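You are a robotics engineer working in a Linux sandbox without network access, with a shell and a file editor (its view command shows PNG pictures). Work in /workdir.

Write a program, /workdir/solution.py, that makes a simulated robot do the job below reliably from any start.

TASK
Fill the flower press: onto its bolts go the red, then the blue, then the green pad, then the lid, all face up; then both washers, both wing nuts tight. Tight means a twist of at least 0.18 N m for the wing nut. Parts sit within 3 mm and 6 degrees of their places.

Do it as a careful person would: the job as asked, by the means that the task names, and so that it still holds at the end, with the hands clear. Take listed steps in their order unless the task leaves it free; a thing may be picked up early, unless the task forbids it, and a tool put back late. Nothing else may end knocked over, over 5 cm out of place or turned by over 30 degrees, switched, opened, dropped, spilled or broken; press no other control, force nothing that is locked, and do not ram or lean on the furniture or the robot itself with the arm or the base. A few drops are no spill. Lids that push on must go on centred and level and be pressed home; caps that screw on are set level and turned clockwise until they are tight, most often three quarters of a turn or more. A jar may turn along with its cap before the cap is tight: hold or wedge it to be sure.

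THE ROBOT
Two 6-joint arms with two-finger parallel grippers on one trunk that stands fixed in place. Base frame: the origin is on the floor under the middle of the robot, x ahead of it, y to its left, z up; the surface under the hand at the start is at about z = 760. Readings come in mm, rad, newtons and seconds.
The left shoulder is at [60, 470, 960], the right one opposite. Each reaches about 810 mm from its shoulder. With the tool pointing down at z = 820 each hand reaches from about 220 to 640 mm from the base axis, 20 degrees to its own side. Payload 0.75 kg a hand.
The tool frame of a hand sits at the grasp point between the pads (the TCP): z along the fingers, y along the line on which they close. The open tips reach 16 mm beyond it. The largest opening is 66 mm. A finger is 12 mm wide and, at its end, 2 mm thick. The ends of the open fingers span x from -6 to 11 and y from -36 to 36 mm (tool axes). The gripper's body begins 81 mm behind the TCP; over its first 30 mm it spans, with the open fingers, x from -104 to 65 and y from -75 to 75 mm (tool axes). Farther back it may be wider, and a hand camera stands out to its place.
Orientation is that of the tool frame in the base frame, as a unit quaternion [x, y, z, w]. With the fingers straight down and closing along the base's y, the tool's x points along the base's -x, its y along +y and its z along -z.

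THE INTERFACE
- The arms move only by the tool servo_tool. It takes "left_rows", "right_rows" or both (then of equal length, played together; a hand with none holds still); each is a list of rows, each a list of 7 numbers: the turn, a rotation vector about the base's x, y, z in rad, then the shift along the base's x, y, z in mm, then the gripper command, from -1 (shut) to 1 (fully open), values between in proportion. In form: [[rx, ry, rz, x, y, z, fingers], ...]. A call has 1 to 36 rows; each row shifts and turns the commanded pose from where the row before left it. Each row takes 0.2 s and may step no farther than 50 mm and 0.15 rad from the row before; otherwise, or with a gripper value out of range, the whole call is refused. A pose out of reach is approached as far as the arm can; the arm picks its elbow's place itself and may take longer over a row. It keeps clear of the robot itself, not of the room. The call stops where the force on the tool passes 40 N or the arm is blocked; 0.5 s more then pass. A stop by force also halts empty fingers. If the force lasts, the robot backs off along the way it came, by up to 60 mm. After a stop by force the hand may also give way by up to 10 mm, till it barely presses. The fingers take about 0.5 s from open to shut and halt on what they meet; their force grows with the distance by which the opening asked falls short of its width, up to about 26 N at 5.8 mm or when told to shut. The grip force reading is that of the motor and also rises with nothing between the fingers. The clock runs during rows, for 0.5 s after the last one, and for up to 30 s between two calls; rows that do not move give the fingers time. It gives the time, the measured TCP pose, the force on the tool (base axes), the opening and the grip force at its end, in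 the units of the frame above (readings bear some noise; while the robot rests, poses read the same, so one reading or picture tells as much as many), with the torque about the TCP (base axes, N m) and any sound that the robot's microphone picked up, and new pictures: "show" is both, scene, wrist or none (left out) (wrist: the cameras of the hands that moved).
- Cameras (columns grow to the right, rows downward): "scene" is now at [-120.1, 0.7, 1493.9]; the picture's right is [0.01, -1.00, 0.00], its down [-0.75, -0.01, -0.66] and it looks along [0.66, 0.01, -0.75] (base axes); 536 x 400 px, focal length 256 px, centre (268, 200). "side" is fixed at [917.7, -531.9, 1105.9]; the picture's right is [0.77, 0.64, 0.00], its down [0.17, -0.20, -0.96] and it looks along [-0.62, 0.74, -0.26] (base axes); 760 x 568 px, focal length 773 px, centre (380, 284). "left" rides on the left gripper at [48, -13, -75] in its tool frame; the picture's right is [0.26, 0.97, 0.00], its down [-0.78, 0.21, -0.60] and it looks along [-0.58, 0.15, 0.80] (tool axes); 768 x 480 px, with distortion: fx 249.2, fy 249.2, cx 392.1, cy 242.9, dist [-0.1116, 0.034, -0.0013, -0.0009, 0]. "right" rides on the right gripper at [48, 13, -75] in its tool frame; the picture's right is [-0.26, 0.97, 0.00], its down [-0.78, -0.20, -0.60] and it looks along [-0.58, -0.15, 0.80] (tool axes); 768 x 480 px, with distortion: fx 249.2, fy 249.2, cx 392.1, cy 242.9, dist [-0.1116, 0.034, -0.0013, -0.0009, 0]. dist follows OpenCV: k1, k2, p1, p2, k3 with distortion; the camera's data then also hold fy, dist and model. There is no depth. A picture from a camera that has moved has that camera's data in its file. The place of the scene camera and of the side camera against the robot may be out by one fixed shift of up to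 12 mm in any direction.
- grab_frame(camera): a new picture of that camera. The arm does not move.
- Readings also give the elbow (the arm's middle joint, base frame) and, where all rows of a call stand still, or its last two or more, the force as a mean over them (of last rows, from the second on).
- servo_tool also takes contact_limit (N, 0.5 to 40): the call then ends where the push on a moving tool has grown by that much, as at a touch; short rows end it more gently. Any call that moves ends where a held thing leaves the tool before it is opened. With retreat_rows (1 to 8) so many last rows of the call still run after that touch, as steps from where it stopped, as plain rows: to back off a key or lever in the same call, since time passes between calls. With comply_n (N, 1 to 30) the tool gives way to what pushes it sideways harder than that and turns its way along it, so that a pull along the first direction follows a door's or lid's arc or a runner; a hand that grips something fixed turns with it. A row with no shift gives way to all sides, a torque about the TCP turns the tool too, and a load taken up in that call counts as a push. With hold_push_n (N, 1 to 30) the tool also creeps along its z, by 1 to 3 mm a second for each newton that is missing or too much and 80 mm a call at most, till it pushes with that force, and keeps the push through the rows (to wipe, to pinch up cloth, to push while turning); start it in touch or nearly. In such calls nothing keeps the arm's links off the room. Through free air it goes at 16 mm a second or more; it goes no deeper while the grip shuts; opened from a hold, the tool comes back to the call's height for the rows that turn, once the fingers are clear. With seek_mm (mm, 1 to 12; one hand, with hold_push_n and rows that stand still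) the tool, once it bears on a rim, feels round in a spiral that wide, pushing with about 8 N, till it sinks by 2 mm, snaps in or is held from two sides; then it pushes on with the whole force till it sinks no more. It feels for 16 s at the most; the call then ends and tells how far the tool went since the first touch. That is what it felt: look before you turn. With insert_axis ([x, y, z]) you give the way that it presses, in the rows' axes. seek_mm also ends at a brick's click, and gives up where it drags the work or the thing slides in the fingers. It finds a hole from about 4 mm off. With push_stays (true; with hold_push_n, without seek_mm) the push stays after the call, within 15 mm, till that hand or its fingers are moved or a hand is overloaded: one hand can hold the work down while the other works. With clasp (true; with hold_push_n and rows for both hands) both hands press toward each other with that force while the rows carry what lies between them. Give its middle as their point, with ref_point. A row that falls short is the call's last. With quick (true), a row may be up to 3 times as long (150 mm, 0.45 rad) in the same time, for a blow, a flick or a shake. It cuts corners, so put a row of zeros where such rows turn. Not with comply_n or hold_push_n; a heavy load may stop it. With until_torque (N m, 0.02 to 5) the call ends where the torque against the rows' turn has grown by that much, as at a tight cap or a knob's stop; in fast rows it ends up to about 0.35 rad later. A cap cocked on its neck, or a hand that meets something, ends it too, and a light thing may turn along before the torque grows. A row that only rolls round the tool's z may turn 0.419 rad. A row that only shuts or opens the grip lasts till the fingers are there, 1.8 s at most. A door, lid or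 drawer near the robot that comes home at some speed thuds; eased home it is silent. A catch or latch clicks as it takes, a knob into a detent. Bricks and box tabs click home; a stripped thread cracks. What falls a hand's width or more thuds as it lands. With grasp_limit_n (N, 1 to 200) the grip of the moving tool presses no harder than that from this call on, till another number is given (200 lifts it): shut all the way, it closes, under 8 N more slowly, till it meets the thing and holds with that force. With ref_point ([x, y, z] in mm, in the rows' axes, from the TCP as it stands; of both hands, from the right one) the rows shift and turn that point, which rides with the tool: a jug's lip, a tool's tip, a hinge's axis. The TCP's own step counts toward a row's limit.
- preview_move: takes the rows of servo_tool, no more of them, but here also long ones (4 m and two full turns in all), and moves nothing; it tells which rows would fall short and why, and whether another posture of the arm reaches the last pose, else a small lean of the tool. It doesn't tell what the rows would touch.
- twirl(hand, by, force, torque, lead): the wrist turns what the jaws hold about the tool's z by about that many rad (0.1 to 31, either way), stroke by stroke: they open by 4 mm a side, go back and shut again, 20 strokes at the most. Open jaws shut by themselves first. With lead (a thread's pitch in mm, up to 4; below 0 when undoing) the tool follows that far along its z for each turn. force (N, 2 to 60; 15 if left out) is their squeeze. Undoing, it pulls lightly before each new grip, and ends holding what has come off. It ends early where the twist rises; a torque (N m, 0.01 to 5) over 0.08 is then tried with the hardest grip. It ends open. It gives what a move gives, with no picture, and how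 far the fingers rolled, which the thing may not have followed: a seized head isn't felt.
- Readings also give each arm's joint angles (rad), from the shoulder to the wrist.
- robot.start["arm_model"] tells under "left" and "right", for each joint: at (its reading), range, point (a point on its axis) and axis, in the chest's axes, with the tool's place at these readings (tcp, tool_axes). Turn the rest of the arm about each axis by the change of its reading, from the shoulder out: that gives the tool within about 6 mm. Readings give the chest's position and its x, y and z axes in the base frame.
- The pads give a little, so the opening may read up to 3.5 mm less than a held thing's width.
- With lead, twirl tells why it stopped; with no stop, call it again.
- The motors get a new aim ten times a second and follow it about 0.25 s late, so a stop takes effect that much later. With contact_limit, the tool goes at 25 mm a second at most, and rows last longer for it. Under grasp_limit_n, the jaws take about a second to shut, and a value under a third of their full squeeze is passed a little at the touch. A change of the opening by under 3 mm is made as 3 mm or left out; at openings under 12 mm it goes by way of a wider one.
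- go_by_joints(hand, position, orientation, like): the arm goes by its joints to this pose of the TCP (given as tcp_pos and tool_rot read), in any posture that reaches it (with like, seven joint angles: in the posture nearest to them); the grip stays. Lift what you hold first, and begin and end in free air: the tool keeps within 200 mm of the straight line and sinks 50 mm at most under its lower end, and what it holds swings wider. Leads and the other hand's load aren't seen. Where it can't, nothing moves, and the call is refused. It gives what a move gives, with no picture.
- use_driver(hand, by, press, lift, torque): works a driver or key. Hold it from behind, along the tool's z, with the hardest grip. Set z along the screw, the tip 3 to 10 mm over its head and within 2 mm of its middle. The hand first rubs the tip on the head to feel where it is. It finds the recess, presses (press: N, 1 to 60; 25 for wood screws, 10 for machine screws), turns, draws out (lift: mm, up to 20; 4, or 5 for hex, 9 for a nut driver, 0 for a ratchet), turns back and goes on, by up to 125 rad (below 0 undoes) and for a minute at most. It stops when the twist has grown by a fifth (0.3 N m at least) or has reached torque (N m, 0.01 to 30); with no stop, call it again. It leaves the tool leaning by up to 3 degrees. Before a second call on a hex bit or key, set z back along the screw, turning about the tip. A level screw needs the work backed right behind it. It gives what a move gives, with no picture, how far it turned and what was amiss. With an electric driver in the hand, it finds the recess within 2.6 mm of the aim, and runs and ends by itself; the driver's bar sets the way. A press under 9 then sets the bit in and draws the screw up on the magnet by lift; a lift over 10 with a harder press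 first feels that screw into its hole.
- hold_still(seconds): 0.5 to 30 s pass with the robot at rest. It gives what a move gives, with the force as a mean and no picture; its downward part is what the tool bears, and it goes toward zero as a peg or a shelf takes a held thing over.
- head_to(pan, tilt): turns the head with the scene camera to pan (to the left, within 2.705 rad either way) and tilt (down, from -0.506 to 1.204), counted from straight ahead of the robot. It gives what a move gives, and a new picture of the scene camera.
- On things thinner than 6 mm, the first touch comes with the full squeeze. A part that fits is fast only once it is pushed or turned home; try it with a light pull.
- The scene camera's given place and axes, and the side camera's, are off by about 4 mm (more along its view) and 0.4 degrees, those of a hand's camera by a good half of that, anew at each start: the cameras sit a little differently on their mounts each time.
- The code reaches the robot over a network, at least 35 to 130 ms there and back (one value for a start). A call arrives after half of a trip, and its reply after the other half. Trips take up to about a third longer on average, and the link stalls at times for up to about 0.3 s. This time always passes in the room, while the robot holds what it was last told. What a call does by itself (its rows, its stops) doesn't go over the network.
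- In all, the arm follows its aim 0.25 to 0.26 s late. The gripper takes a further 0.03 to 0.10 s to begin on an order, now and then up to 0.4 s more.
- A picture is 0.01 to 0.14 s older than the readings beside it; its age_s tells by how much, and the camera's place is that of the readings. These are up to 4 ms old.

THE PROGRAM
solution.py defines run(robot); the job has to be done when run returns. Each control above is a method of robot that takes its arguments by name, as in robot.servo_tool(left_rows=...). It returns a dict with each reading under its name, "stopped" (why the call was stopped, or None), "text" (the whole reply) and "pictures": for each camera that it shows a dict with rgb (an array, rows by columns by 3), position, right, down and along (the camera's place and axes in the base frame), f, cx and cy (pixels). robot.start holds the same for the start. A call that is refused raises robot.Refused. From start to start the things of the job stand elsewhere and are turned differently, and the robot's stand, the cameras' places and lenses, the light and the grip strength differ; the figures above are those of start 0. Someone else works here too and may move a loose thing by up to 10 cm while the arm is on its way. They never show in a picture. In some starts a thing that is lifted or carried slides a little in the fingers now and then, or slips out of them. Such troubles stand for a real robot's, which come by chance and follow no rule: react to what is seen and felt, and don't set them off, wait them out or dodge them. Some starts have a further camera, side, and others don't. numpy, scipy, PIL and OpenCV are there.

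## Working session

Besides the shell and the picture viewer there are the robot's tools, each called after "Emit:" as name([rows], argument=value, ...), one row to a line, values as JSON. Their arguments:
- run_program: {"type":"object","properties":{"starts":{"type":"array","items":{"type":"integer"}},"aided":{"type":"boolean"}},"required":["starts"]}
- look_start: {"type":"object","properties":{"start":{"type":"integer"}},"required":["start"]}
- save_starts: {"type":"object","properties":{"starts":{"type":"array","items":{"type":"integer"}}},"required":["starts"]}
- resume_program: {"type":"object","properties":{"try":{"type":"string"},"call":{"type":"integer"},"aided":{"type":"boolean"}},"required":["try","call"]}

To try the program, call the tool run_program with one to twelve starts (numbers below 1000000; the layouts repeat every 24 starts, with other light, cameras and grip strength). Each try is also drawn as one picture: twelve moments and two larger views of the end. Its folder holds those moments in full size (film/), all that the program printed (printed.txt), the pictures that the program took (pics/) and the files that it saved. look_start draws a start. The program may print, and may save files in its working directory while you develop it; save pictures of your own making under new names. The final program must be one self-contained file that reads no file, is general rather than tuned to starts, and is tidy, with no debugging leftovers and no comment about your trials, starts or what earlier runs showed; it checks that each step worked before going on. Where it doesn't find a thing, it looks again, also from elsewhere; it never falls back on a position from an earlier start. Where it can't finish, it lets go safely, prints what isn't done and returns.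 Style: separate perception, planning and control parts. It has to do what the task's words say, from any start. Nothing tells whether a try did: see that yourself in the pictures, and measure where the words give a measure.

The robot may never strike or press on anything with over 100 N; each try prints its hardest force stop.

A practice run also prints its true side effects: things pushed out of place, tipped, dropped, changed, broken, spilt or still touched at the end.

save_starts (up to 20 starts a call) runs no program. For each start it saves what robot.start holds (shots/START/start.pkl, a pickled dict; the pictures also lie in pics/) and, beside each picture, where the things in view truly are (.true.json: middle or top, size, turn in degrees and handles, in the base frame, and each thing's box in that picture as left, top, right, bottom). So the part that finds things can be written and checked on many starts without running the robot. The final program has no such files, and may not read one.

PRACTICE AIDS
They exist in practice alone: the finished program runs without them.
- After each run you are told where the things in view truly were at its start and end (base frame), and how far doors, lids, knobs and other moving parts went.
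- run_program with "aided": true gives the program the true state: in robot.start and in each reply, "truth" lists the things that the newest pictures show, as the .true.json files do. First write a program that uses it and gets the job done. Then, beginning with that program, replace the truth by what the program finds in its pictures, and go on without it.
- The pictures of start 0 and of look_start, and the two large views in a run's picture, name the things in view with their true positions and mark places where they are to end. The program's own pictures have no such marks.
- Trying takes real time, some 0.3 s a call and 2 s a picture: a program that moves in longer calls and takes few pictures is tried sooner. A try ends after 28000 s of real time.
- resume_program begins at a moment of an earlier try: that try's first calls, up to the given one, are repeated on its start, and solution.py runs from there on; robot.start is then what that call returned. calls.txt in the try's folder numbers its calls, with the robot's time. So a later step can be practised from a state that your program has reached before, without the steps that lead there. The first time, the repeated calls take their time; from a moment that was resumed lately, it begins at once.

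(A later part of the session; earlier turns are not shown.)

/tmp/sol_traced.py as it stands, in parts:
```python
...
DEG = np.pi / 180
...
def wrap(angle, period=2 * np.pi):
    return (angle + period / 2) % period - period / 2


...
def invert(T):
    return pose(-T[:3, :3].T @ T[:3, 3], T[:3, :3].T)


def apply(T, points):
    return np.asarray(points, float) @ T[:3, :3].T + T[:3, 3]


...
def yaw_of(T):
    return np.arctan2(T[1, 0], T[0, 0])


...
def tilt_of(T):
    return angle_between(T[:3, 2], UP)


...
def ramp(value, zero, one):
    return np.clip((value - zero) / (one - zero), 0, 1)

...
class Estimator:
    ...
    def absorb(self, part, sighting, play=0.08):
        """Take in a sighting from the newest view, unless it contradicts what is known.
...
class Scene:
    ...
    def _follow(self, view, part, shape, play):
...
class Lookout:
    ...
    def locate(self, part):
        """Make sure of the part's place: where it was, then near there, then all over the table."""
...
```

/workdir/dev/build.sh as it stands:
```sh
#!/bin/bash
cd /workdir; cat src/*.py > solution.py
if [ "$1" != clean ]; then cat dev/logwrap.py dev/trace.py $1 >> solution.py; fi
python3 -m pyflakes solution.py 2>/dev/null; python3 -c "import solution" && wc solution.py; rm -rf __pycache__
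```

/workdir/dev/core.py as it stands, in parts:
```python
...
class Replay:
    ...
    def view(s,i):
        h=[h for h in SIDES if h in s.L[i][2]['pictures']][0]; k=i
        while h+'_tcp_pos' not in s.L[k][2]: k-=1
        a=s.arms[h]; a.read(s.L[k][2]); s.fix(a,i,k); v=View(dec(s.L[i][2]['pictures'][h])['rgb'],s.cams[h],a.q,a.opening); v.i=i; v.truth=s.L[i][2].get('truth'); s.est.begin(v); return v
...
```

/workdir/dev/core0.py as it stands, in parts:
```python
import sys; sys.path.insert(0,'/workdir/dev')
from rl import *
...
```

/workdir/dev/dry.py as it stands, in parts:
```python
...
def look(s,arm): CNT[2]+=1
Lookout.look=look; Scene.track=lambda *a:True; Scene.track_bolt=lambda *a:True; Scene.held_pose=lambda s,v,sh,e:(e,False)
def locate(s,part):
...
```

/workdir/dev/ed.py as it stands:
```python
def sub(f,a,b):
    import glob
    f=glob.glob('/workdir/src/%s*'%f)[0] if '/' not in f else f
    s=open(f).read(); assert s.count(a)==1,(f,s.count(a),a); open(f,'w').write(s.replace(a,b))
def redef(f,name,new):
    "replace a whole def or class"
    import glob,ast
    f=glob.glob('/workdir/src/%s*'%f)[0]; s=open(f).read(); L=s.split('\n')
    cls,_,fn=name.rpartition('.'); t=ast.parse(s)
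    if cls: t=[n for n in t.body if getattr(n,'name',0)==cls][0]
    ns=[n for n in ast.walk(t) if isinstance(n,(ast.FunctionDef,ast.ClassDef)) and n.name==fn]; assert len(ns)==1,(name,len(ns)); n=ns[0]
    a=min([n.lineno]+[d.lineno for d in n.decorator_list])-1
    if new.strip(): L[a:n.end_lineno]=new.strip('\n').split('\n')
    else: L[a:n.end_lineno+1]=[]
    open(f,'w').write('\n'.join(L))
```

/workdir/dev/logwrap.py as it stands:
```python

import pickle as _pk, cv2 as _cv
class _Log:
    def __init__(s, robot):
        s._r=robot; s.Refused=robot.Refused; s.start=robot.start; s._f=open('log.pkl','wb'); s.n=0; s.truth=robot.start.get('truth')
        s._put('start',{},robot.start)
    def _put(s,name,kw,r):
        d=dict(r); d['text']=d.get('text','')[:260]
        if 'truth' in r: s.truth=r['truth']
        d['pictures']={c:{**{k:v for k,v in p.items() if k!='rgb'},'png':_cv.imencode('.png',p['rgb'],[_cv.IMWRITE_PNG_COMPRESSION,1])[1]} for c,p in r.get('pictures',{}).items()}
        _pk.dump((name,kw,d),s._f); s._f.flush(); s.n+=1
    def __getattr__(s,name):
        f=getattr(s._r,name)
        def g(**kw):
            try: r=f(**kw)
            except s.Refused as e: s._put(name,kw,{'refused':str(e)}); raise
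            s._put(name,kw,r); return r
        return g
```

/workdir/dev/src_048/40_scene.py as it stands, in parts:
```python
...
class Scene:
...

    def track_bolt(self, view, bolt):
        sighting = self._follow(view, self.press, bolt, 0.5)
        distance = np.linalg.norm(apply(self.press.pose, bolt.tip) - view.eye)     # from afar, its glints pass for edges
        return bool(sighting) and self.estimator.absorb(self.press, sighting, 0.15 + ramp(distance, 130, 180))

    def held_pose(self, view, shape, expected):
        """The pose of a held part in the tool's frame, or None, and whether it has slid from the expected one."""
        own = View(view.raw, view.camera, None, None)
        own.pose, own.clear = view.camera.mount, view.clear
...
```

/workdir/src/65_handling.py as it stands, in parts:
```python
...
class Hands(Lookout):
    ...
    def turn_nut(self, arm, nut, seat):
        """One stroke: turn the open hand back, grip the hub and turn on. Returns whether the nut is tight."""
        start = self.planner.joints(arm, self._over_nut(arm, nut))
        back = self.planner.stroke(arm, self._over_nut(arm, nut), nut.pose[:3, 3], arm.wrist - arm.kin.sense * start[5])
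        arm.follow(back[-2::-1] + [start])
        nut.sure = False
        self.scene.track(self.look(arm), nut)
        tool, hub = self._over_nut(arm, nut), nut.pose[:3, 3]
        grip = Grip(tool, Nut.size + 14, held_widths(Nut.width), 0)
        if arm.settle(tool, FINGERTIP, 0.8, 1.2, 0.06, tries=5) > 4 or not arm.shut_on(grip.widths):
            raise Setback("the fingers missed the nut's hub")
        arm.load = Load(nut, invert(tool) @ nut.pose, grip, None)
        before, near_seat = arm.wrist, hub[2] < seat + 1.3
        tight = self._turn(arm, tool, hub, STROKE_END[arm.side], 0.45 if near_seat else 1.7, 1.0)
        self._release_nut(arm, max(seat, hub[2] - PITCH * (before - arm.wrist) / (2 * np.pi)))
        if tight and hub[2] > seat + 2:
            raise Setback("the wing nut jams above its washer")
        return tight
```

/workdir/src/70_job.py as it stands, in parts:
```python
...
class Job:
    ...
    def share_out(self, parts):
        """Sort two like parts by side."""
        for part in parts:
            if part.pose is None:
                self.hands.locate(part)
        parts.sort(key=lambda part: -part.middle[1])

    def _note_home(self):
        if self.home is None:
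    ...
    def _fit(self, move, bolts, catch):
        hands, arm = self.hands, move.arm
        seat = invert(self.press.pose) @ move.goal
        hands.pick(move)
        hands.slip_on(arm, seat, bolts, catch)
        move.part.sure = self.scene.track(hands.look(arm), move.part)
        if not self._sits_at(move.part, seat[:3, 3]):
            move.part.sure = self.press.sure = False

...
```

```bash
cd /workdir; grep -n "BASE_HEIGHT\b.*=\|WASHER_HEIGHT.*=\|HUB_HEIGHT.*=" src/20*; grep -h "_turn -> True" runs/0[345]*/trace.txt | awk '{print $NF}' | sort -n | tr '\n' ' '; echo; grep -l "jams" runs/*/printed.txt; sed -n '/tighten the right/,/tighten the left/p' runs/053_start190/trace.txt | cut -c1-150 | grep -v "shut_on" | awk '!(/_turn -> False/ && n++%3)' | head -70
```

```text
9:PAD_HEIGHT, LID_HEIGHT, BASE_HEIGHT = 9.0, 12.0, 14.0
13:WASHER_RADIUS, WASHER_HEIGHT, WASHER_BORE = 10.0, 7.0, 3.35
14:HUB_RADIUS, HUB_HEIGHT, HUB_BORE = 6.5, 9.1, 3.35
819.8 819.9 819.9 819.9 819.9 819.9 819.9 819.9 819.9 819.9 819.9 819.9 819.9 819.9 819.9 819.9 819.9 819.9 819.9 819.9 819.9 819.9 819.9 819.9 819.9 819.9 819.9 819.9 819.9 819.9 819.9 819.9 819.9 819.9 819.9 819.9 820.0 820.0 820.0 820.0 820.0 820.0 820.0 820.0 820.0 820.0 820.0 820.0 820.0 820.0 820.0 820.0 820.0 820.0 820.0 820.0 820.0 820.0 820.0 820.0 820.0 820.0 820.0 820.0 820.0 820.0 820.0 820.0 820.0 820.0 820.0 820.0 820.0 820.0 820.0 820.0 820.0 820.0 820.0 820.0 820.0 820.0 820.0 820.0 820.0 820.0 820.0 820.0 820.0 820.0 820.0 820.0 820.1 820.1 820.1 820.1 820.1 820.1 820.1 820.1 820.1 820.1 820.1 820.1 820.1 820.2 820.2 820.3 820.3 820.3 820.4 820.4 820.5 821.1 
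 373   729 == tighten the right wing nut cpu 75
 373   729 pick left press (459.6 127.9 759.6 y89.5 t0.3) press c1.6 lean -30/-30 goal (435.6 27.9 759.6 y89.5 t0.3)
 379   747  _follow -> press Press 0.89 n72 d[-2.11  1.85 -1.19  0.55 -0.18 -0.32]
 382   750  _follow -> press Press 0.84 n49 d[-2.11  1.58 -0.19  0.38 -0.23 -0.32]
 385   755  _lower_around -> miss [-0.06 -0.26  0.25  0.39 -0.2   0.15]
 388   764 hold_press -> (438.6 28.8 760.0 y89.4 t0.0)
 388   764 pick right wing nut (467.9 -164.4 760.0 y29.5 t0.0) hub_grips c0.0 lean 0/0 goal (467.9 -164.4 760.0 y29.5 t0.0)
 393   773  _follow -> wing nut Nut 0.64 n46 d[-0.27 -0.3   0.8  -0.15 -0.09 -0.14]
 396   776  _follow -> wing nut Nut 0.54 n62 d[ 0.05 -0.01  0.64 -0.15 -0.19 -0.08]
 400   782  _lower_around -> miss [ 0.24 -0.13  0.27 -0.17  0.13  0.02]
 406   797 held_pose -> [ 0.22 -0.2  -0.35 -0.18  0.46 -4.7 ] False
 406   797 _follow -> press Press 0.77 n100 d[-0.49  5.11 -2.95  0.22  0.78 -0.66]
 406   797 _follow -> press Bolt 0.74 n65 d[ 1.1  -2.75  0.2   0.36 -0.07  0.5 ]
 409   802 held_pose -> [ 0.28 -0.25 -0.32 -0.79  1.19 -4.07] False
 409   802 _follow -> press Press 0.72 n84 d[ 0.38 -1.02  0.95 -0.47  0.52 -0.29]
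 409   802 _follow -> press Bolt 0.73 n60 d[ 0.23 -1.04  0.36 -0.1   0.09  0.1 ]
 418   817 _touch_down -> landing [-1.04  1.12 -0.1 ] miss [ 0.3  -1.75 -1.7   0.57 -0.67  0.08] F[-4.1 -5.4 -0.7]
 420   818 held_pose -> [ 0.28 -0.25 -0.2  -0.94  1.29 -3.94] False
 420   818 _depths_on -> [-1.73]
 420   818 _depths_on -> [-1.73]
 433   838 _touch_down -> landing [ 0.62 -0.01 -0.05] miss [-0.95 -0.89 -0.57  1.11 -0.6   0.02] F[-2.1 -1.8  2.6]
 435   840 held_pose -> [ 0.26 -0.18 -0.12 -0.54  1.32 -4.93] False
 435   840 _depths_on -> [-1.37]
 435   840 _depths_on -> [-1.37]
 436   841 best -> [-0.22  0.    0.  ]
 448   860 _touch_down -> landing [-0.1   0.28 -0.6 ] miss [-0.65 -1.59  0.08  0.74 -0.11  0.55] F[3.  1.9 4.9]
 450   861 held_pose -> [ 0.4  -0.25 -0.26 -1.43  2.03 -4.53] False
 450   861 _depths_on -> [-1.35]
 450   861 _depths_on -> [-1.35]
 451   864 best -> [-0.11 -0.44  0.  ]
 461   880 _touch_down -> landing [ 0.28  0.81 -0.56] miss [-0.54 -0.83 -0.26  0.75  0.41  0.41] F[-0.9 -2.3  0.9]
 463   881 held_pose -> [ 0.13 -0.26 -0.22 -1.09  1.64 -4.74] False
 463   881 _depths_on -> [-1.62]
 463   881 _depths_on -> [-1.62]
 468   889 held_pose -> [-0.13  0.04  0.02 -0.3  -0.15  0.68] False
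 468   889 _follow -> press Press 0.74 n101 d[ 1.2   0.71 -1.08  0.31 -0.31 -0.36]
 468   889 _follow -> press Bolt 0.77 n63 d[ 1.18 -0.24  0.37  0.01 -0.1   0.43]
 471   894 held_pose -> [-0.07 -0.01  0.01  0.03  0.05  0.53] False
 471   894 _follow -> press Press 0.72 n84 d[ 0.29 -0.22 -0.08  0.06 -0.1  -0.2 ]
 471   894 _follow -> press Bolt 0.72 n63 d[ 0.53 -0.8   0.35 -0.06  0.11  0.19]
 471   894 best -> [-0.11 -0.44  0.  ]
 480   910 _touch_down -> landing [ 0.42  0.22 -0.01] miss [ 1.23  0.33  2.92 -0.16  0.05 -0.03] F[ 0.6 -1.4  0. ]
 482   911 held_pose -> [ 1.11 -0.38 -0.45 -3.11 -2.79 -5.86] False
 482   911 _depths_on -> [1.3]
 484   921 _turn -> False wrist -159 tq 0.02 twist 0.09 open 11.2 z 826.3 hub 826.9
 492   936 _follow -> wing nut Nut 0.69 n76 d[ 0.3  -0.44  0.37  0.47 -0.42 17.26]
 504   963 _follow -> wing nut Nut 0.66 n72 d[ 0.19  0.88  0.27  0.13 -0.66  0.18]
 513   982 _follow -> wing nut Nut 0.68 n68 d[ 0.12 -0.61  0.08  0.12 -0.3   0.26]
 516   990 _turn -> False wrist -134 tq 0.00 twist 0.07 open 11.7 z 823.7 hub 824.2
 521  1000 _follow -> wing nut Nut 0.65 n70 d[-0.69  0.22  0.11  0.16 -0.03  0.53]
 531  1021 _follow -> wing nut Nut 0.67 n67 d[-0.47 -1.17  0.    0.05  0.01  0.11]
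 541  1042 _follow -> wing nut Nut 0.60 n73 d[ 0.02 -0.19 -0.14 -0.06  0.21 -0.  ]
 546  1053 _turn -> False wrist -134 tq 0.03 twist 0.08 open 11.7 z 822.5 hub 822.7
 551  1063 _follow -> wing nut Nut 0.67 n69 d[ 0.37 -0.17 -0.05  0.13  0.05  0.44]
 560  1082 _follow -> wing nut Nut 0.64 n70 d[-0.15 -0.5   0.1   0.21  0.56  0.19]
 569  1101 _follow -> wing nut Nut 0.60 n69 d[ 0.04 -0.2   0.04  0.42  0.13  0.28]
 582  1120 _turn -> False wrist -134 tq 0.01 twist 0.09 open 11.7 z 822.7 hub 821.2
 587  1129 _follow -> wing nut Nut 0.62 n70 d[-0.24  0.27  0.2   0.23 -0.11  0.03]
 603  1155 _follow -> wing nut Nut 0.61 n68 d[-0.33 -0.29 -0.13  0.07 -0.06  0.42]
 616  1176 _follow -> wing nut Nut 0.47 n69 d[ 0.16  0.05 -0.04 -0.22 -0.35 -2.74]
 624  1189 _turn -> True wrist -17 tq 0.37 twist 0.31 open 11.4 z 822.3 hub 820.0
 633  1204 _follow -> press Press 0.81 n75 d[ 2.07  1.81  0.52  0.06  0.13 -0.11]
 633  1204 == tighten the left wing nut cpu 86
```

```bash
cd /workdir; cat > /tmp/e.py <<'E'
import sys; sys.path.insert(0,'/workdir/dev')
from ed import *
redef('70','Job._sits_at','''
    def _sits_at(self, part, seat, play):
        """Does the part lie level at this point of the press, give or take so many mm and degrees?"""
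        T = invert(self.press.pose) @ part.pose
        in_line = part.shape.small or abs(wrap(yaw_of(T), np.pi)) < play * DEG
        return np.linalg.norm(T[:3, 3] - seat) < play and tilt_of(T) < 5 * DEG and in_line

    def _is_seated(self, part, seat):
        """A part that lies anywhere near its seat can only do so with the bolts through its holes."""
        self.hands.locate(part)
        if self.press.pose is None or not self._sits_at(part, seat, 7):
            self.hands.locate(self.press)
        return self._sits_at(part, seat, 7)
''')
sub('70','if not self._sits_at(move.part, seat[:3, 3]):','if not self._sits_at(move.part, seat[:3, 3], 3):')
sub('70','''            self.hands.locate(part)
            self.hands.locate(self.press)
            if self._sits_at(part, seat):
''','''            if self._is_seated(part, seat):
''')
sub('65','if tight and hub[2] > seat + 2:','if tight and hub[2] > seat + 3.5:')
redef('40','Scene.track_bolt','''
    def track_bolt(self, view, bolt):
        """From afar, or where its edges are faint, a bolt's glints pass for edges."""
        sighting = self._follow(view, self.press, bolt, 0.5)
        distance = np.linalg.norm(apply(self.press.pose, bolt.tip) - view.eye)
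        return bool(sighting) and self.estimator.absorb(
            self.press, sighting, 0.15 + max(ramp(distance, 130, 180), ramp(sighting.support, 0.6, 0.48)))
''')
E
python3 /tmp/e.py; sed -n '/^def ramp/,/^def /p' src/10*; grep -h "!!" runs/053*/trace.txt | grep -v "press is filled\|not in sight" | cut -c1-140; sed -n '/stand the wing nuts up/,/tighten the right/p' runs/053_start186/trace.txt | cut -c1-180 | grep -v _follow; sed -n '/tighten the right/,/!!/p' runs/053_start186/trace.txt | cut -c1-180 | head -20
```

```text
def ramp(value, zero, one):
    return np.clip((value - zero) / (one - zero), 0, 1)
 341   671 !! Setback in 'stand the wing nuts up': the left hand is held up
 485   954 !! Setback in 'tighten the right wing nut': the wing nut is no longer where it was
 248   500 !! Setback in 'put the left washer on': stopped in row 7 (left hand): the held thing left the tool; the commanded pose is now the
 346   666 !! Setback in 'stand the wing nuts up': the wing nut is no longer where it was
 344   684 !! Setback in 'stand the wing nuts up': the wing nut is no longer where it was
 254   494 !! Setback in 'put the green pad on': the press is no longer where it was
1448  2895 !! Not done: put the green pad on; put the lid on; find both washers; put the left washer on; put the right washer on; find both 
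 473   892 !! Setback in 'stand the wing nuts up': the wing nut is no longer where it was
 228   486 !! Setback in 'put the lid on': the lid is no longer where it was
  71   144 !! Setback in 'find the parts': the views don't agree
 324   637 == stand the wing nuts up cpu 95
 324   637 pick left wing nut (592.1 -3.2 766.7 y153.8 t89.9) axis_grips c10.3 lean 35/35 goal (443.0 215.5 766.5 y93.8 t89.9)
 341   671 !! Setback in 'stand the wing nuts up': the left hand is held up
 343   675 inspect wing nut [595.51   4.43 766.7 ]
 353   693  _accept -> wing nut True 0.49 (591.3 -2.8 766.7 y152.9 t88.9)
 353   693 pick left wing nut (591.3 -2.8 766.7 y152.9 t88.9) axis_grips c11.0 lean 35/35 goal (443.0 215.6 766.5 y92.9 t88.9)
 367   717  _lower_around -> miss [ 0.17 -0.23 -0.42  0.13  0.26 -0.35]
 368   719  shut_on -> True 13.9
 374   734 let_go (441.9 216.5 766.5 y94.0 t89.2)
 377   740 shut_on -> False 0.0
 378   742 inspect wing nut [449.9  217.06 767.  ]
 388   759  _accept -> wing nut True 0.50 (444.2 213.6 766.5 y92.8 t89.6)
 388   759 pick left wing nut (444.2 213.6 766.5 y92.8 t89.6) span_grips c1.6 lean -25/46 goal (452.3 218.3 762.1 y-30.0 t19.0)
 402   784  _lower_around -> miss [-0.11  0.27  1.13  0.29 -0.45 -0.02]
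 403   786  shut_on -> True 32.6
 407   799 let_go (451.9 218.3 762.4 y-29.8 t18.9)
 410   805 shut_on -> False 0.0
 411   807 inspect wing nut [450.63 216.05 767.  ]
 421   825  _accept -> wing nut True 0.56 (452.3 219.5 760.0 y148.8 t0.1)
 421   825 pick right wing nut (451.4 -93.4 766.5 y-15.5 t90.6) span_grips c2.0 lean -35/46 goal (448.7 -157.2 761.1 y-150.0 t10.0)
 438   859  _lower_around -> miss [-0.75 -0.46  0.19  0.72 -0.24 -0.13]
 439   861  shut_on -> True 32.6
 444   877 let_go (447.8 -158.4 762.3 y-150.6 t10.2)
 447   884 shut_on -> False 0.0
 448   886 inspect wing nut [ 447.14 -157.17  767.  ]
 458   903  _accept -> wing nut True 0.57 (450.3 -161.7 760.0 y28.9 t0.2)
 458   903 == tighten the right wing nut cpu 114
 458   903 == tighten the right wing nut cpu 114
 458   903 pick left press (451.8 68.2 760.0 y101.1 t0.2) press c1.7 lean -20/-20 goal (439.8 -1.8 760.0 y90.1 t0.2)
 464   921  _follow -> press Press 0.85 n68 d[ 0.39 -0.17 -0.95  0.1  -0.13  0.9 ]
 467   924  _follow -> press Press 0.87 n52 d[ 0.24 -0.2  -0.61  0.13 -0.05  0.8 ]
 471   930  _lower_around -> miss [-0.27  0.22  0.13  0.15  0.15  0.18]
 472   933  shut_on -> True 49.3
 474   939 hold_press -> (441.4 -0.7 760.0 y89.8 t0.0)
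 474   939 pick right wing nut (450.3 -161.7 760.0 y28.9 t0.2) hub_grips c0.0 lean 0/0 goal (450.3 -161.7 760.0 y28.9 t0.2)
 479   948  _follow -> wing nut Nut None
 482   951  _follow -> wing nut Nut None
 485   954  _follow -> wing nut Nut None
 485   954 !! Setback in 'tighten the right wing nut': the wing nut is no longer where it was
```

```bash
cd /workdir; dev/build.sh; for d in runs/00[5-9]_* runs/01[0-9]_* runs/02[0-9]_* runs/03[0-2]_*; do rm -f $d/log.pkl; done; cat dev/last.py
```

```text
  2961  17400 148997 solution.py
import sys,glob,cv2,numpy as np,re
ims=[]
for r in sorted(glob.glob('runs/%s_start*'%sys.argv[1])):
    fs=sorted(glob.glob(r+'/pics/*.png'),key=lambda f:int(re.search(r'/(\d+)_[a-z]+\.png',f)[1]))
    im=cv2.imread(fs[-1])[0:400,120:660].copy(); cv2.putText(im,r[-3:],(5,25),0,.9,(0,0,255),2); ims.append(cv2.resize(im,(450,333),interpolation=cv2.INTER_AREA))
while len(ims)%4: ims.append(ims[0]*0)
cv2.imwrite('viz/a.png',np.vstack([np.hstack(ims[i:i+4]) for i in range(0,len(ims),4)]))
```

Emit:
run_program(starts=[216,193,194,195,196,197,198,199,200,201,202,205])

```text
start 216: the program ran to its end; ended at 1935 s after 996 calls; force stops 0; side effects: none; picture: runs/055_start216/film.png
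truly, at the start (base frame, mm): flower press base middle [499.0, 78.0, 794.0], turned -88.0 degrees; poppy pad middle [334.0, -28.0, 777.0], turned -92.0 degrees; cornflower pad middle [419.0, 183.0, 777.0], turned -92.0 degrees; blotter pad middle [341.0, 186.0, 777.0], turned -92.0 degrees; flower press lid middle [412.0, -31.0, 779.0], turned -92.0 degrees; thick washer middle [511.0, 203.0, 763.0], turned 162.0 degrees; thick washer middle [487.0, -74.0, 763.0], turned 23.0 degrees; wing nut middle [626.0, 215.0, 766.0], turned 102.0 degrees; wing nut middle [445.0, -202.0, 766.0], turned 110.0 degrees; drying board middle [377.0, 77.0, 766.0], turned -92.0 degrees; sketchbook cover middle [749.0, -290.0, 762.0], turned to 180.0 degrees (shut 0.0, open 180.0)
truly, at the end (base frame, mm): flower press base middle [497.0, 81.0, 794.0], turned -88.0 degrees; poppy pad middle [497.0, 81.0, 778.0], turned -88.0 degrees; cornflower pad middle [497.0, 81.0, 787.0], turned 92.0 degrees; blotter pad middle [497.0, 81.0, 796.0], turned 92.0 degrees; flower press lid middle [497.0, 81.0, 807.0], turned -88.0 degrees; thick washer middle [494.0, 155.0, 816.0], turned -154.0 degrees; thick washer middle [499.0, 7.0, 816.0], turned 84.0 degrees; wing nut middle [495.0, 155.0, 829.0], turned -39.0 degrees; wing nut middle [499.0, 7.0, 829.0], turned -148.0 degrees; round brush middle [614.0, -525.0, 775.0], turned 90.0 degrees; drying board middle [377.0, 77.0, 766.0], turned -92.0 degrees
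truly, parts that move: sketchbook cover turns from 0 (shut) to 180 (open) degrees: 180 at the start, 180 to 180 on the way, 180 at the end; painted page turns from 0 (shut) to 180 (open) degrees: -0 at the start, -0 to -0 on the way, -0 at the end
Setback in 'tighten the right wing nut': the left hand is held up
Setback in 'tighten the right wing nut': the wing nut has tipped in the fingers
The press is filled and both wing nuts are tight.

start 193: the program ran to its end; ended at 2097 s after 1040 calls; force stops 0; side effects: none; picture: runs/055_start193/film.png
truly, at the start (base frame, mm): flower press base middle [460.0, 101.0, 794.0], turned -90.0 degrees; poppy pad middle [293.0, -7.0, 777.0], turned -93.0 degrees; cornflower pad middle [383.0, 202.0, 777.0], turned -93.0 degrees; blotter pad middle [305.0, 207.0, 777.0], turned -93.0 degrees; flower press lid middle [370.0, -90.0, 777.0], turned -81.0 degrees; thick washer middle [479.0, 252.0, 763.0], turned -89.0 degrees; thick washer middle [453.0, -56.0, 763.0], turned -116.0 degrees; wing nut middle [488.0, 269.0, 766.0], turned 159.0 degrees; wing nut middle [465.0, -110.0, 766.0], turned -2.0 degrees; drying board middle [338.0, 98.0, 766.0], turned -93.0 degrees; sketchbook cover middle [699.0, -240.0, 762.0], turned to 180.0 degrees (shut 0.0, open 180.0)
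truly, at the end (base frame, mm): flower press base middle [458.0, 108.0, 794.0], turned -90.0 degrees; poppy pad middle [458.0, 107.0, 778.0], turned -90.0 degrees; cornflower pad middle [458.0, 108.0, 787.0], turned 90.0 degrees; blotter pad middle [458.0, 108.0, 796.0], turned 90.0 degrees; flower press lid middle [458.0, 109.0, 807.0], turned -90.0 degrees; thick washer middle [459.0, 182.0, 816.0], turned -166.0 degrees; thick washer middle [459.0, 34.0, 816.0], turned -92.0 degrees; wing nut middle [458.0, 182.0, 829.0], turned 128.0 degrees; wing nut middle [458.0, 34.0, 829.0], turned -121.0 degrees; round brush middle [564.0, -475.0, 775.0], turned 90.0 degrees; drying board middle [340.0, 97.0, 766.0], turned -93.0 degrees
truly, parts that move: sketchbook cover turns from 0 (shut) to 180 (open) degrees: 180 at the start, 180 to 180 on the way, 180 at the end; painted page turns from 0 (shut) to 180 (open) degrees: -0 at the start, -0 to -0 on the way, -0 at the end; craft dryer switch slides from 0 (shut) to 12 (open) mm: 0 at the start, 0 to 0 on the way, 0 at the end
Setback in 'put the right washer on': the washer is no longer where it was
Setback in 'stand the wing nuts up': stopped in row 26 (left hand): the held thing left the tool; the commanded pose is now the measured one
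Setback in 'stand the wing nuts up': the press is no longer where it was
Setback in 'stand the wing nuts up': the press is no longer where it was
The press is filled and both wing nuts are tight.

start 194: the program ran to its end; ended at 1748 s after 932 calls; force stops 0; side effects: none; picture: runs/055_start194/film.png
truly, at the start (base frame, mm): flower press base middle [492.0, 62.0, 794.0], turned -90.0 degrees; poppy pad middle [338.0, -45.0, 777.0], turned -90.0 degrees; cornflower pad middle [416.0, 169.0, 777.0], turned -90.0 degrees; blotter pad middle [338.0, 169.0, 777.0], turned -90.0 degrees; flower press lid middle [496.0, -210.0, 766.0], turned -84.0 degrees; thick washer middle [521.0, 202.0, 763.0], turned -75.0 degrees; thick washer middle [426.0, -203.0, 763.0], turned 66.0 degrees; wing nut middle [666.0, 52.0, 766.0], turned -43.0 degrees; wing nut middle [516.0, -56.0, 766.0], turned -30.0 degrees; drying board middle [377.0, 62.0, 766.0], turned -90.0 degrees; sketchbook cover middle [749.0, -290.0, 762.0], turned to 180.0 degrees (shut 0.0, open 180.0); round brush middle [614.0, -525.0, 775.0], turned 90.0 degrees
truly, at the end (base frame, mm): flower press base middle [493.0, 66.0, 794.0], turned -89.0 degrees; poppy pad middle [493.0, 65.0, 778.0], turned -89.0 degrees; cornflower pad middle [493.0, 66.0, 787.0], turned 91.0 degrees; blotter pad middle [493.0, 67.0, 796.0], turned 91.0 degrees; flower press lid middle [493.0, 67.0, 807.0], turned -89.0 degrees; thick washer middle [493.0, 140.0, 816.0], turned -68.0 degrees; thick washer middle [494.0, -7.0, 816.0], turned -84.0 degrees; wing nut middle [492.0, 140.0, 829.0], turned -54.0 degrees; wing nut middle [494.0, -8.0, 829.0], turned -160.0 degrees; round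 brush middle [614.0, -525.0, 775.0], turned 90.0 degrees
truly, parts that move: sketchbook cover turns from 0 (shut) to 180 (open) degrees: 180 at the start, 180 to 180 on the way, 180 at the end; painted page turns from 0 (shut) to 180 (open) degrees: -0 at the start, -0 to -0 on the way, -0 at the end
The press is filled and both wing nuts are tight.

start 195: the program ran to its end; ended at 2137 s after 1110 calls; force stops 0; side effects: none; picture: runs/055_start195/film.png
truly, at the start (base frame, mm): flower press base middle [442.0, 112.0, 794.0], turned -90.0 degrees; poppy pad middle [285.0, 7.0, 777.0], turned -91.0 degrees; cornflower pad middle [368.0, 219.0, 777.0], turned -91.0 degrees; blotter pad middle [290.0, 221.0, 777.0], turned -91.0 degrees; flower press lid middle [440.0, -62.0, 776.0], turned -180.0 degrees; thick washer middle [432.0, -25.0, 763.0], turned -101.0 degrees; wing nut middle [520.0, 60.0, 766.0], turned 85.0 degrees; wing nut middle [444.0, -130.0, 766.0], turned -64.0 degrees; drying board middle [327.0, 113.0, 766.0], turned -91.0 degrees
truly, at the end (base frame, mm): flower press base middle [442.0, 116.0, 794.0], turned -90.0 degrees; poppy pad middle [442.0, 115.0, 778.0], turned -90.0 degrees; cornflower pad middle [443.0, 115.0, 787.0], turned 90.0 degrees; blotter pad middle [442.0, 115.0, 796.0], turned 90.0 degrees; flower press lid middle [443.0, 115.0, 807.0], turned -90.0 degrees; thick washer middle [442.0, 190.0, 816.0], turned 53.0 degrees; wing nut middle [442.0, 190.0, 829.0], turned -53.0 degrees; wing nut middle [442.0, 42.0, 829.0], turned -122.0 degrees; round brush middle [564.0, -475.0, 775.0], turned 90.0 degrees; drying board middle [327.0, 113.0, 766.0], turned -91.0 degrees
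truly, parts that move: sketchbook cover turns from 0 (shut) to 180 (open) degrees: 180 at the start, 180 to 180 on the way, 180 at the end; painted page turns from 0 (shut) to 180 (open) degrees: -0 at the start, -0 to -0 on the way, -0 at the end
Setback in 'put the lid on': the lid is no longer where it was
The press is filled and both wing nuts are tight.

start 196: the program ran to its end; ended at 1753 s after 905 calls; force stops 0; side effects: none; picture: runs/055_start196/film.png
truly, at the start (base frame, mm): flower press base middle [471.0, 91.0, 794.0], turned -79.0 degrees; poppy pad middle [286.0, -11.0, 777.0], turned -88.0 degrees; cornflower pad middle [358.0, 205.0, 777.0], turned -88.0 degrees; blotter pad middle [280.0, 203.0, 777.0], turned -88.0 degrees; flower press lid middle [364.0, -9.0, 779.0], turned -88.0 degrees; thick washer middle [445.0, 247.0, 763.0], turned -139.0 degrees; thick washer middle [452.0, -32.0, 763.0], turned -74.0 degrees; wing nut middle [559.0, 172.0, 766.0], turned -142.0 degrees; wing nut middle [462.0, -87.0, 766.0], turned -73.0 degrees; drying board middle [322.0, 97.0, 766.0], turned -88.0 degrees
truly, at the end (base frame, mm): flower press base middle [469.0, 93.0, 794.0], turned -79.0 degrees; poppy pad middle [469.0, 93.0, 778.0], turned -79.0 degrees; cornflower pad middle [469.0, 92.0, 787.0], turned 101.0 degrees; blotter pad middle [468.0, 93.0, 796.0], turned 102.0 degrees; flower press lid middle [469.0, 93.0, 807.0], turned -79.0 degrees; thick washer middle [454.0, 165.0, 816.0], turned -145.0 degrees; thick washer middle [484.0, 21.0, 816.0], turned -99.0 degrees; wing nut middle [454.0, 166.0, 829.0], turned -68.0 degrees; wing nut middle [483.0, 21.0, 829.0], turned -105.0 degrees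; round brush middle [564.0, -475.0, 775.0], turned 90.0 degrees; drying board middle [322.0, 97.0, 766.0], turned -88.0 degrees
truly, parts that move: sketchbook cover turns from 0 (shut) to 180 (open) degrees: 180 at the start, 180 to 180 on the way, 180 at the end; painted page turns from 0 (shut) to 180 (open) degrees: -0 at the start, -0 to -0 on the way, -0 at the end
Setback in 'stand the wing nuts up': the wing nut is no longer where it was
The press is filled and both wing nuts are tight.

start 197: the program ran to its end; ended at 1523 s after 806 calls; force stops 0; side effects: none; picture: runs/055_start197/film.png
truly, at the start (base frame, mm): flower press base middle [522.0, 56.0, 794.0], turned -85.0 degrees; poppy pad middle [329.0, -37.0, 777.0], turned -91.0 degrees; cornflower pad middle [412.0, 175.0, 777.0], turned -91.0 degrees; blotter pad middle [334.0, 177.0, 777.0], turned -91.0 degrees; flower press lid middle [407.0, -39.0, 779.0], turned -91.0 degrees; thick washer middle [523.0, 195.0, 763.0], turned -70.0 degrees; thick washer middle [403.0, -183.0, 763.0], turned -102.0 degrees; wing nut middle [595.0, 251.0, 766.0], turned 141.0 degrees; wing nut middle [497.0, -138.0, 769.0], turned -14.0 degrees; drying board middle [371.0, 69.0, 766.0], turned -91.0 degrees
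truly, at the end (base frame, mm): flower press base middle [521.0, 56.0, 794.0], turned -86.0 degrees; poppy pad middle [521.0, 55.0, 778.0], turned -86.0 degrees; cornflower pad middle [522.0, 55.0, 787.0], turned 94.0 degrees; blotter pad middle [523.0, 56.0, 796.0], turned 94.0 degrees; flower press lid middle [521.0, 55.0, 807.0], turned -86.0 degrees; thick washer middle [516.0, 130.0, 816.0], turned -81.0 degrees; thick washer middle [527.0, -18.0, 816.0], turned -33.0 degrees; wing nut middle [516.0, 130.0, 829.0], turned 144.0 degrees; wing nut middle [527.0, -18.0, 829.0], turned 46.0 degrees; round brush middle [614.0, -525.0, 775.0], turned 90.0 degrees; drying board middle [371.0, 69.0, 766.0], turned -91.0 degrees
truly, parts that move: sketchbook cover turns from 0 (shut) to 180 (open) degrees: 180 at the start, 180 to 180 on the way, 180 at the end; painted page turns from 0 (shut) to 180 (open) degrees: -0 at the start, -0 to -0 on the way, -0 at the end; top art cabinet drawer slides from 0 (shut) to 415 (open) mm: 0 at the start, 0 to 0 on the way, 0 at the end
The press is filled and both wing nuts are tight.

start 198: the program ran to its end; ended at 1800 s after 933 calls; force stops 0; side effects: none; picture: runs/055_start198/film.png
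truly, at the start (base frame, mm): flower press base middle [469.0, 64.0, 794.0], turned -109.0 degrees; poppy pad middle [283.0, -51.0, 777.0], turned -89.0 degrees; cornflower pad middle [358.0, 164.0, 777.0], turned -89.0 degrees; blotter pad middle [280.0, 163.0, 777.0], turned -89.0 degrees; flower press lid middle [361.0, -50.0, 779.0], turned -89.0 degrees; thick washer middle [431.0, 190.0, 763.0], turned 176.0 degrees; thick washer middle [429.0, -99.0, 763.0], turned -88.0 degrees; wing nut middle [475.0, 232.0, 766.0], turned -108.0 degrees; wing nut middle [424.0, -236.0, 766.0], turned 32.0 degrees; drying board middle [320.0, 56.0, 766.0], turned -89.0 degrees
truly, at the end (base frame, mm): flower press base middle [469.0, 60.0, 794.0], turned -110.0 degrees; poppy pad middle [469.0, 60.0, 778.0], turned -111.0 degrees; cornflower pad middle [469.0, 59.0, 787.0], turned 70.0 degrees; blotter pad middle [469.0, 61.0, 796.0], turned 70.0 degrees; flower press lid middle [469.0, 59.0, 807.0], turned -111.0 degrees; thick washer middle [495.0, 130.0, 816.0], turned 169.0 degrees; thick washer middle [443.0, -9.0, 816.0], turned -66.0 degrees; wing nut middle [495.0, 130.0, 829.0], turned -34.0 degrees; wing nut middle [443.0, -9.0, 829.0], turned -122.0 degrees; round brush middle [564.0, -525.0, 775.0], turned 90.0 degrees
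truly, parts that move: sketchbook cover turns from 0 (shut) to 180 (open) degrees: 180 at the start, 180 to 180 on the way, 180 at the end; painted page turns from 0 (shut) to 180 (open) degrees: -0 at the start, -0 to -0 on the way, -0 at the end
Setback in 'stand the wing nuts up': the wing nut is no longer where it was
The press is filled and both wing nuts are tight.

start 199: the program ran to its end; ended at 2189 s after 1186 calls; force stops 0; side effects: none; picture: runs/055_start199/film.png
truly, at the start (base frame, mm): flower press base middle [518.0, 42.0, 794.0], turned -75.0 degrees; poppy pad middle [338.0, -45.0, 777.0], turned -90.0 degrees; cornflower pad middle [416.0, 169.0, 777.0], turned -90.0 degrees; blotter pad middle [338.0, 169.0, 777.0], turned -90.0 degrees; flower press lid middle [416.0, -45.0, 779.0], turned -90.0 degrees; thick washer middle [488.0, 189.0, 763.0], turned 77.0 degrees; thick washer middle [516.0, -155.0, 763.0], turned -161.0 degrees; wing nut middle [624.0, 199.0, 766.0], turned 67.0 degrees; wing nut middle [408.0, -205.0, 766.0], turned 172.0 degrees; drying board middle [377.0, 62.0, 766.0], turned -90.0 degrees; sketchbook cover middle [749.0, -290.0, 762.0], turned to 180.0 degrees (shut 0.0, open 180.0); round brush middle [614.0, -525.0, 775.0], turned 90.0 degrees
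truly, at the end (base frame, mm): flower press base middle [518.0, 41.0, 794.0], turned -76.0 degrees; poppy pad middle [518.0, 40.0, 778.0], turned -76.0 degrees; cornflower pad middle [518.0, 40.0, 787.0], turned 104.0 degrees; blotter pad middle [518.0, 40.0, 796.0], turned 104.0 degrees; flower press lid middle [519.0, 40.0, 807.0], turned -76.0 degrees; thick washer middle [499.0, 112.0, 816.0], turned 67.0 degrees; thick washer middle [537.0, -30.0, 816.0], turned -173.0 degrees; wing nut middle [500.0, 112.0, 829.0], turned -47.0 degrees; wing nut middle [536.0, -31.0, 829.0], turned 35.0 degrees; round brush middle [614.0, -525.0, 775.0], turned 90.0 degrees; drying board middle [377.0, 62.0, 766.0], turned -90.0 degrees
truly, parts that move: sketchbook cover turns from 0 (shut) to 180 (open) degrees: 180 at the start, 180 to 180 on the way, 180 at the end; painted page turns from 0 (shut) to 180 (open) degrees: -0 at the start, -0 to -0 on the way, -0 at the end
Setback in 'put the right washer on': the washer is no longer where it was
Setback in 'stand the wing nuts up': stopped in row 3 (left hand): the held thing left the tool; the commanded pose is now the measured one
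Setback in 'stand the wing nuts up': stopped in row 12 (right hand): the held thing left the tool; the commanded pose is now the measured one
Setback in 'stand the wing nuts up': stopped in row 5 (right hand): the held thing left the tool; the commanded pose is now the measured one
Setback in 'slide the press back to its place': the press is no longer where it was
The press is filled and both wing nuts are tight.

start 200: the program ran to its end; ended at 1800 s after 891 calls; force stops 0; side effects: none; picture: runs/055_start200/film.png
truly, at the start (base frame, mm): flower press base middle [497.0, 56.0, 794.0], turned -92.0 degrees; poppy pad middle [335.0, -53.0, 777.0], turned -91.0 degrees; cornflower pad middle [417.0, 160.0, 777.0], turned -91.0 degrees; blotter pad middle [339.0, 161.0, 777.0], turned -91.0 degrees; flower press lid middle [418.0, -188.0, 773.0], turned 94.0 degrees; thick washer middle [493.0, 198.0, 763.0], turned 33.0 degrees; thick washer middle [489.0, -68.0, 763.0], turned -79.0 degrees; wing nut middle [598.0, 65.0, 766.0], turned -53.0 degrees; wing nut middle [521.0, -161.0, 769.0], turned -14.0 degrees; drying board middle [376.0, 54.0, 766.0], turned -91.0 degrees
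truly, at the end (base frame, mm): flower press base middle [490.0, 50.0, 794.0], turned -92.0 degrees; poppy pad middle [490.0, 49.0, 778.0], turned -92.0 degrees; cornflower pad middle [490.0, 49.0, 787.0], turned -92.0 degrees; blotter pad middle [490.0, 49.0, 796.0], turned 88.0 degrees; flower press lid middle [490.0, 51.0, 807.0], turned -92.0 degrees; thick washer middle [493.0, 123.0, 816.0], turned 36.0 degrees; thick washer middle [487.0, -24.0, 816.0], turned -115.0 degrees; wing nut middle [493.0, 124.0, 829.0], turned -33.0 degrees; wing nut middle [488.0, -24.0, 829.0], turned 33.0 degrees; round brush middle [614.0, -525.0, 775.0], turned 90.0 degrees
truly, parts that move: sketchbook cover turns from 0 (shut) to 180 (open) degrees: 180 at the start, 180 to 180 on the way, 180 at the end; painted page turns from 0 (shut) to 180 (open) degrees: -0 at the start, -0 to -0 on the way, -0 at the end
Setback in 'tighten the left wing nut': the fingers missed the nut's hub
The press is filled and both wing nuts are tight.

start 201: the program ran to its end; ended at 1668 s after 853 calls; force stops 0; side effects: none; picture: runs/055_start201/film.png
truly, at the start (base frame, mm): flower press base middle [456.0, 81.0, 794.0], turned 88.0 degrees; poppy pad middle [281.0, 1.0, 777.0], turned -91.0 degrees; cornflower pad middle [363.0, 214.0, 777.0], turned -91.0 degrees; blotter pad middle [285.0, 215.0, 777.0], turned -91.0 degrees; flower press lid middle [359.0, 0.0, 779.0], turned -91.0 degrees; thick washer middle [459.0, 248.0, 763.0], turned 152.0 degrees; thick washer middle [425.0, -47.0, 763.0], turned -117.0 degrees; wing nut middle [519.0, 107.0, 766.0], turned 105.0 degrees; wing nut middle [444.0, -117.0, 766.0], turned 26.0 degrees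; drying board middle [322.0, 107.0, 766.0], turned -91.0 degrees; sketchbook cover middle [699.0, -240.0, 762.0], turned to 180.0 degrees (shut 0.0, open 180.0)
truly, at the end (base frame, mm): flower press base middle [453.0, 77.0, 794.0], turned 88.0 degrees; poppy pad middle [453.0, 77.0, 778.0], turned -92.0 degrees; cornflower pad middle [453.0, 77.0, 787.0], turned 88.0 degrees; blotter pad middle [453.0, 78.0, 796.0], turned 88.0 degrees; flower press lid middle [454.0, 77.0, 807.0], turned -92.0 degrees; thick washer middle [455.0, 151.0, 816.0], turned 148.0 degrees; thick washer middle [451.0, 3.0, 816.0], turned -146.0 degrees; wing nut middle [455.0, 151.0, 829.0], turned -52.0 degrees; wing nut middle [451.0, 3.0, 829.0], turned -112.0 degrees; round brush middle [564.0, -475.0, 775.0], turned 90.0 degrees; drying board middle [322.0, 107.0, 766.0], turned -91.0 degrees
truly, parts that move: sketchbook cover turns from 0 (shut) to 180 (open) degrees: 180 at the start, 180 to 180 on the way, 180 at the end; painted page turns from 0 (shut) to 180 (open) degrees: -0 at the start, -0 to -0 on the way, -0 at the end
Setback in 'put the left washer on': the washer is no longer where it was
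Setback in 'tighten the right wing nut': the fingers missed the nut's hub
The press is filled and both wing nuts are tight.

start 202: the program ran to its end; ended at 1684 s after 888 calls; force stops 0; side effects: none; picture: runs/055_start202/film.png
truly, at the start (base frame, mm): flower press base middle [511.0, 24.0, 794.0], turned -90.0 degrees; poppy pad middle [341.0, -34.0, 777.0], turned -88.0 degrees; cornflower pad middle [410.0, 183.0, 777.0], turned -88.0 degrees; blotter pad middle [332.0, 180.0, 777.0], turned -88.0 degrees; flower press lid middle [419.0, -31.0, 779.0], turned -88.0 degrees; thick washer middle [524.0, 159.0, 763.0], turned -84.0 degrees; thick washer middle [338.0, -169.0, 763.0], turned -156.0 degrees; wing nut middle [589.0, 252.0, 766.0], turned 108.0 degrees; wing nut middle [484.0, -170.0, 766.0], turned 26.0 degrees; drying board middle [376.0, 75.0, 766.0], turned -88.0 degrees
truly, at the end (base frame, mm): flower press base middle [510.0, 29.0, 794.0], turned -90.0 degrees; poppy pad middle [510.0, 28.0, 778.0], turned -90.0 degrees; cornflower pad middle [509.0, 29.0, 787.0], turned 90.0 degrees; blotter pad middle [509.0, 28.0, 796.0], turned 90.0 degrees; flower press lid middle [510.0, 28.0, 807.0], turned -90.0 degrees; thick washer middle [510.0, 103.0, 816.0], turned -102.0 degrees; thick washer middle [510.0, -45.0, 816.0], turned 52.0 degrees; wing nut middle [510.0, 103.0, 829.0], turned -50.0 degrees; wing nut middle [510.0, -45.0, 829.0], turned -133.0 degrees; round brush middle [614.0, -525.0, 775.0], turned 90.0 degrees; drying board middle [376.0, 75.0, 766.0], turned -88.0 degrees
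truly, parts that move: sketchbook cover turns from 0 (shut) to 180 (open) degrees: 180 at the start, 180 to 180 on the way, 180 at the end; painted page turns from 0 (shut) to 180 (open) degrees: -0 at the start, -0 to -0 on the way, -0 at the end; top art cabinet drawer slides from 0 (shut) to 415 (open) mm: 0 at the start, 0 to 0 on the way, 0 at the end
Setback in 'tighten the left wing nut': stopped in row 5 (left hand): the held thing left the tool; the commanded pose is now the measured one
The press is filled and both wing nuts are tight.

start 205: the program ran to its end; ended at 1795 s after 920 calls; force stops 0; side effects: none; picture: runs/055_start205/film.png
truly, at the start (base frame, mm): flower press base middle [500.0, 61.0, 794.0], turned -95.0 degrees; poppy pad middle [332.0, -35.0, 777.0], turned -92.0 degrees; cornflower pad middle [418.0, 176.0, 777.0], turned -92.0 degrees; blotter pad middle [340.0, 179.0, 777.0], turned -92.0 degrees; flower press lid middle [410.0, -38.0, 779.0], turned -92.0 degrees; thick washer middle [482.0, -67.0, 763.0], turned 120.0 degrees; thick washer middle [492.0, -136.0, 763.0], turned -100.0 degrees; wing nut middle [635.0, 189.0, 766.0], turned -13.0 degrees; wing nut middle [486.0, -174.0, 766.0], turned 8.0 degrees; drying board middle [375.0, 71.0, 766.0], turned -92.0 degrees
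truly, at the end (base frame, mm): flower press base middle [495.0, 62.0, 794.0], turned -96.0 degrees; poppy pad middle [495.0, 62.0, 778.0], turned -96.0 degrees; cornflower pad middle [495.0, 62.0, 787.0], turned 84.0 degrees; blotter pad middle [495.0, 62.0, 796.0], turned 84.0 degrees; flower press lid middle [496.0, 63.0, 807.0], turned -96.0 degrees; thick washer middle [502.0, 136.0, 816.0], turned 40.0 degrees; thick washer middle [488.0, -11.0, 816.0], turned -137.0 degrees; wing nut middle [502.0, 136.0, 829.0], turned -51.0 degrees; wing nut middle [488.0, -11.0, 829.0], turned 28.0 degrees; round brush middle [614.0, -525.0, 775.0], turned 90.0 degrees
truly, parts that move: sketchbook cover turns from 0 (shut) to 180 (open) degrees: 180 at the start, 180 to 180 on the way, 180 at the end; painted page turns from 0 (shut) to 180 (open) degrees: -0 at the start, -0 to -0 on the way, -0 at the end
The press is filled and both wing nuts are tight.
```

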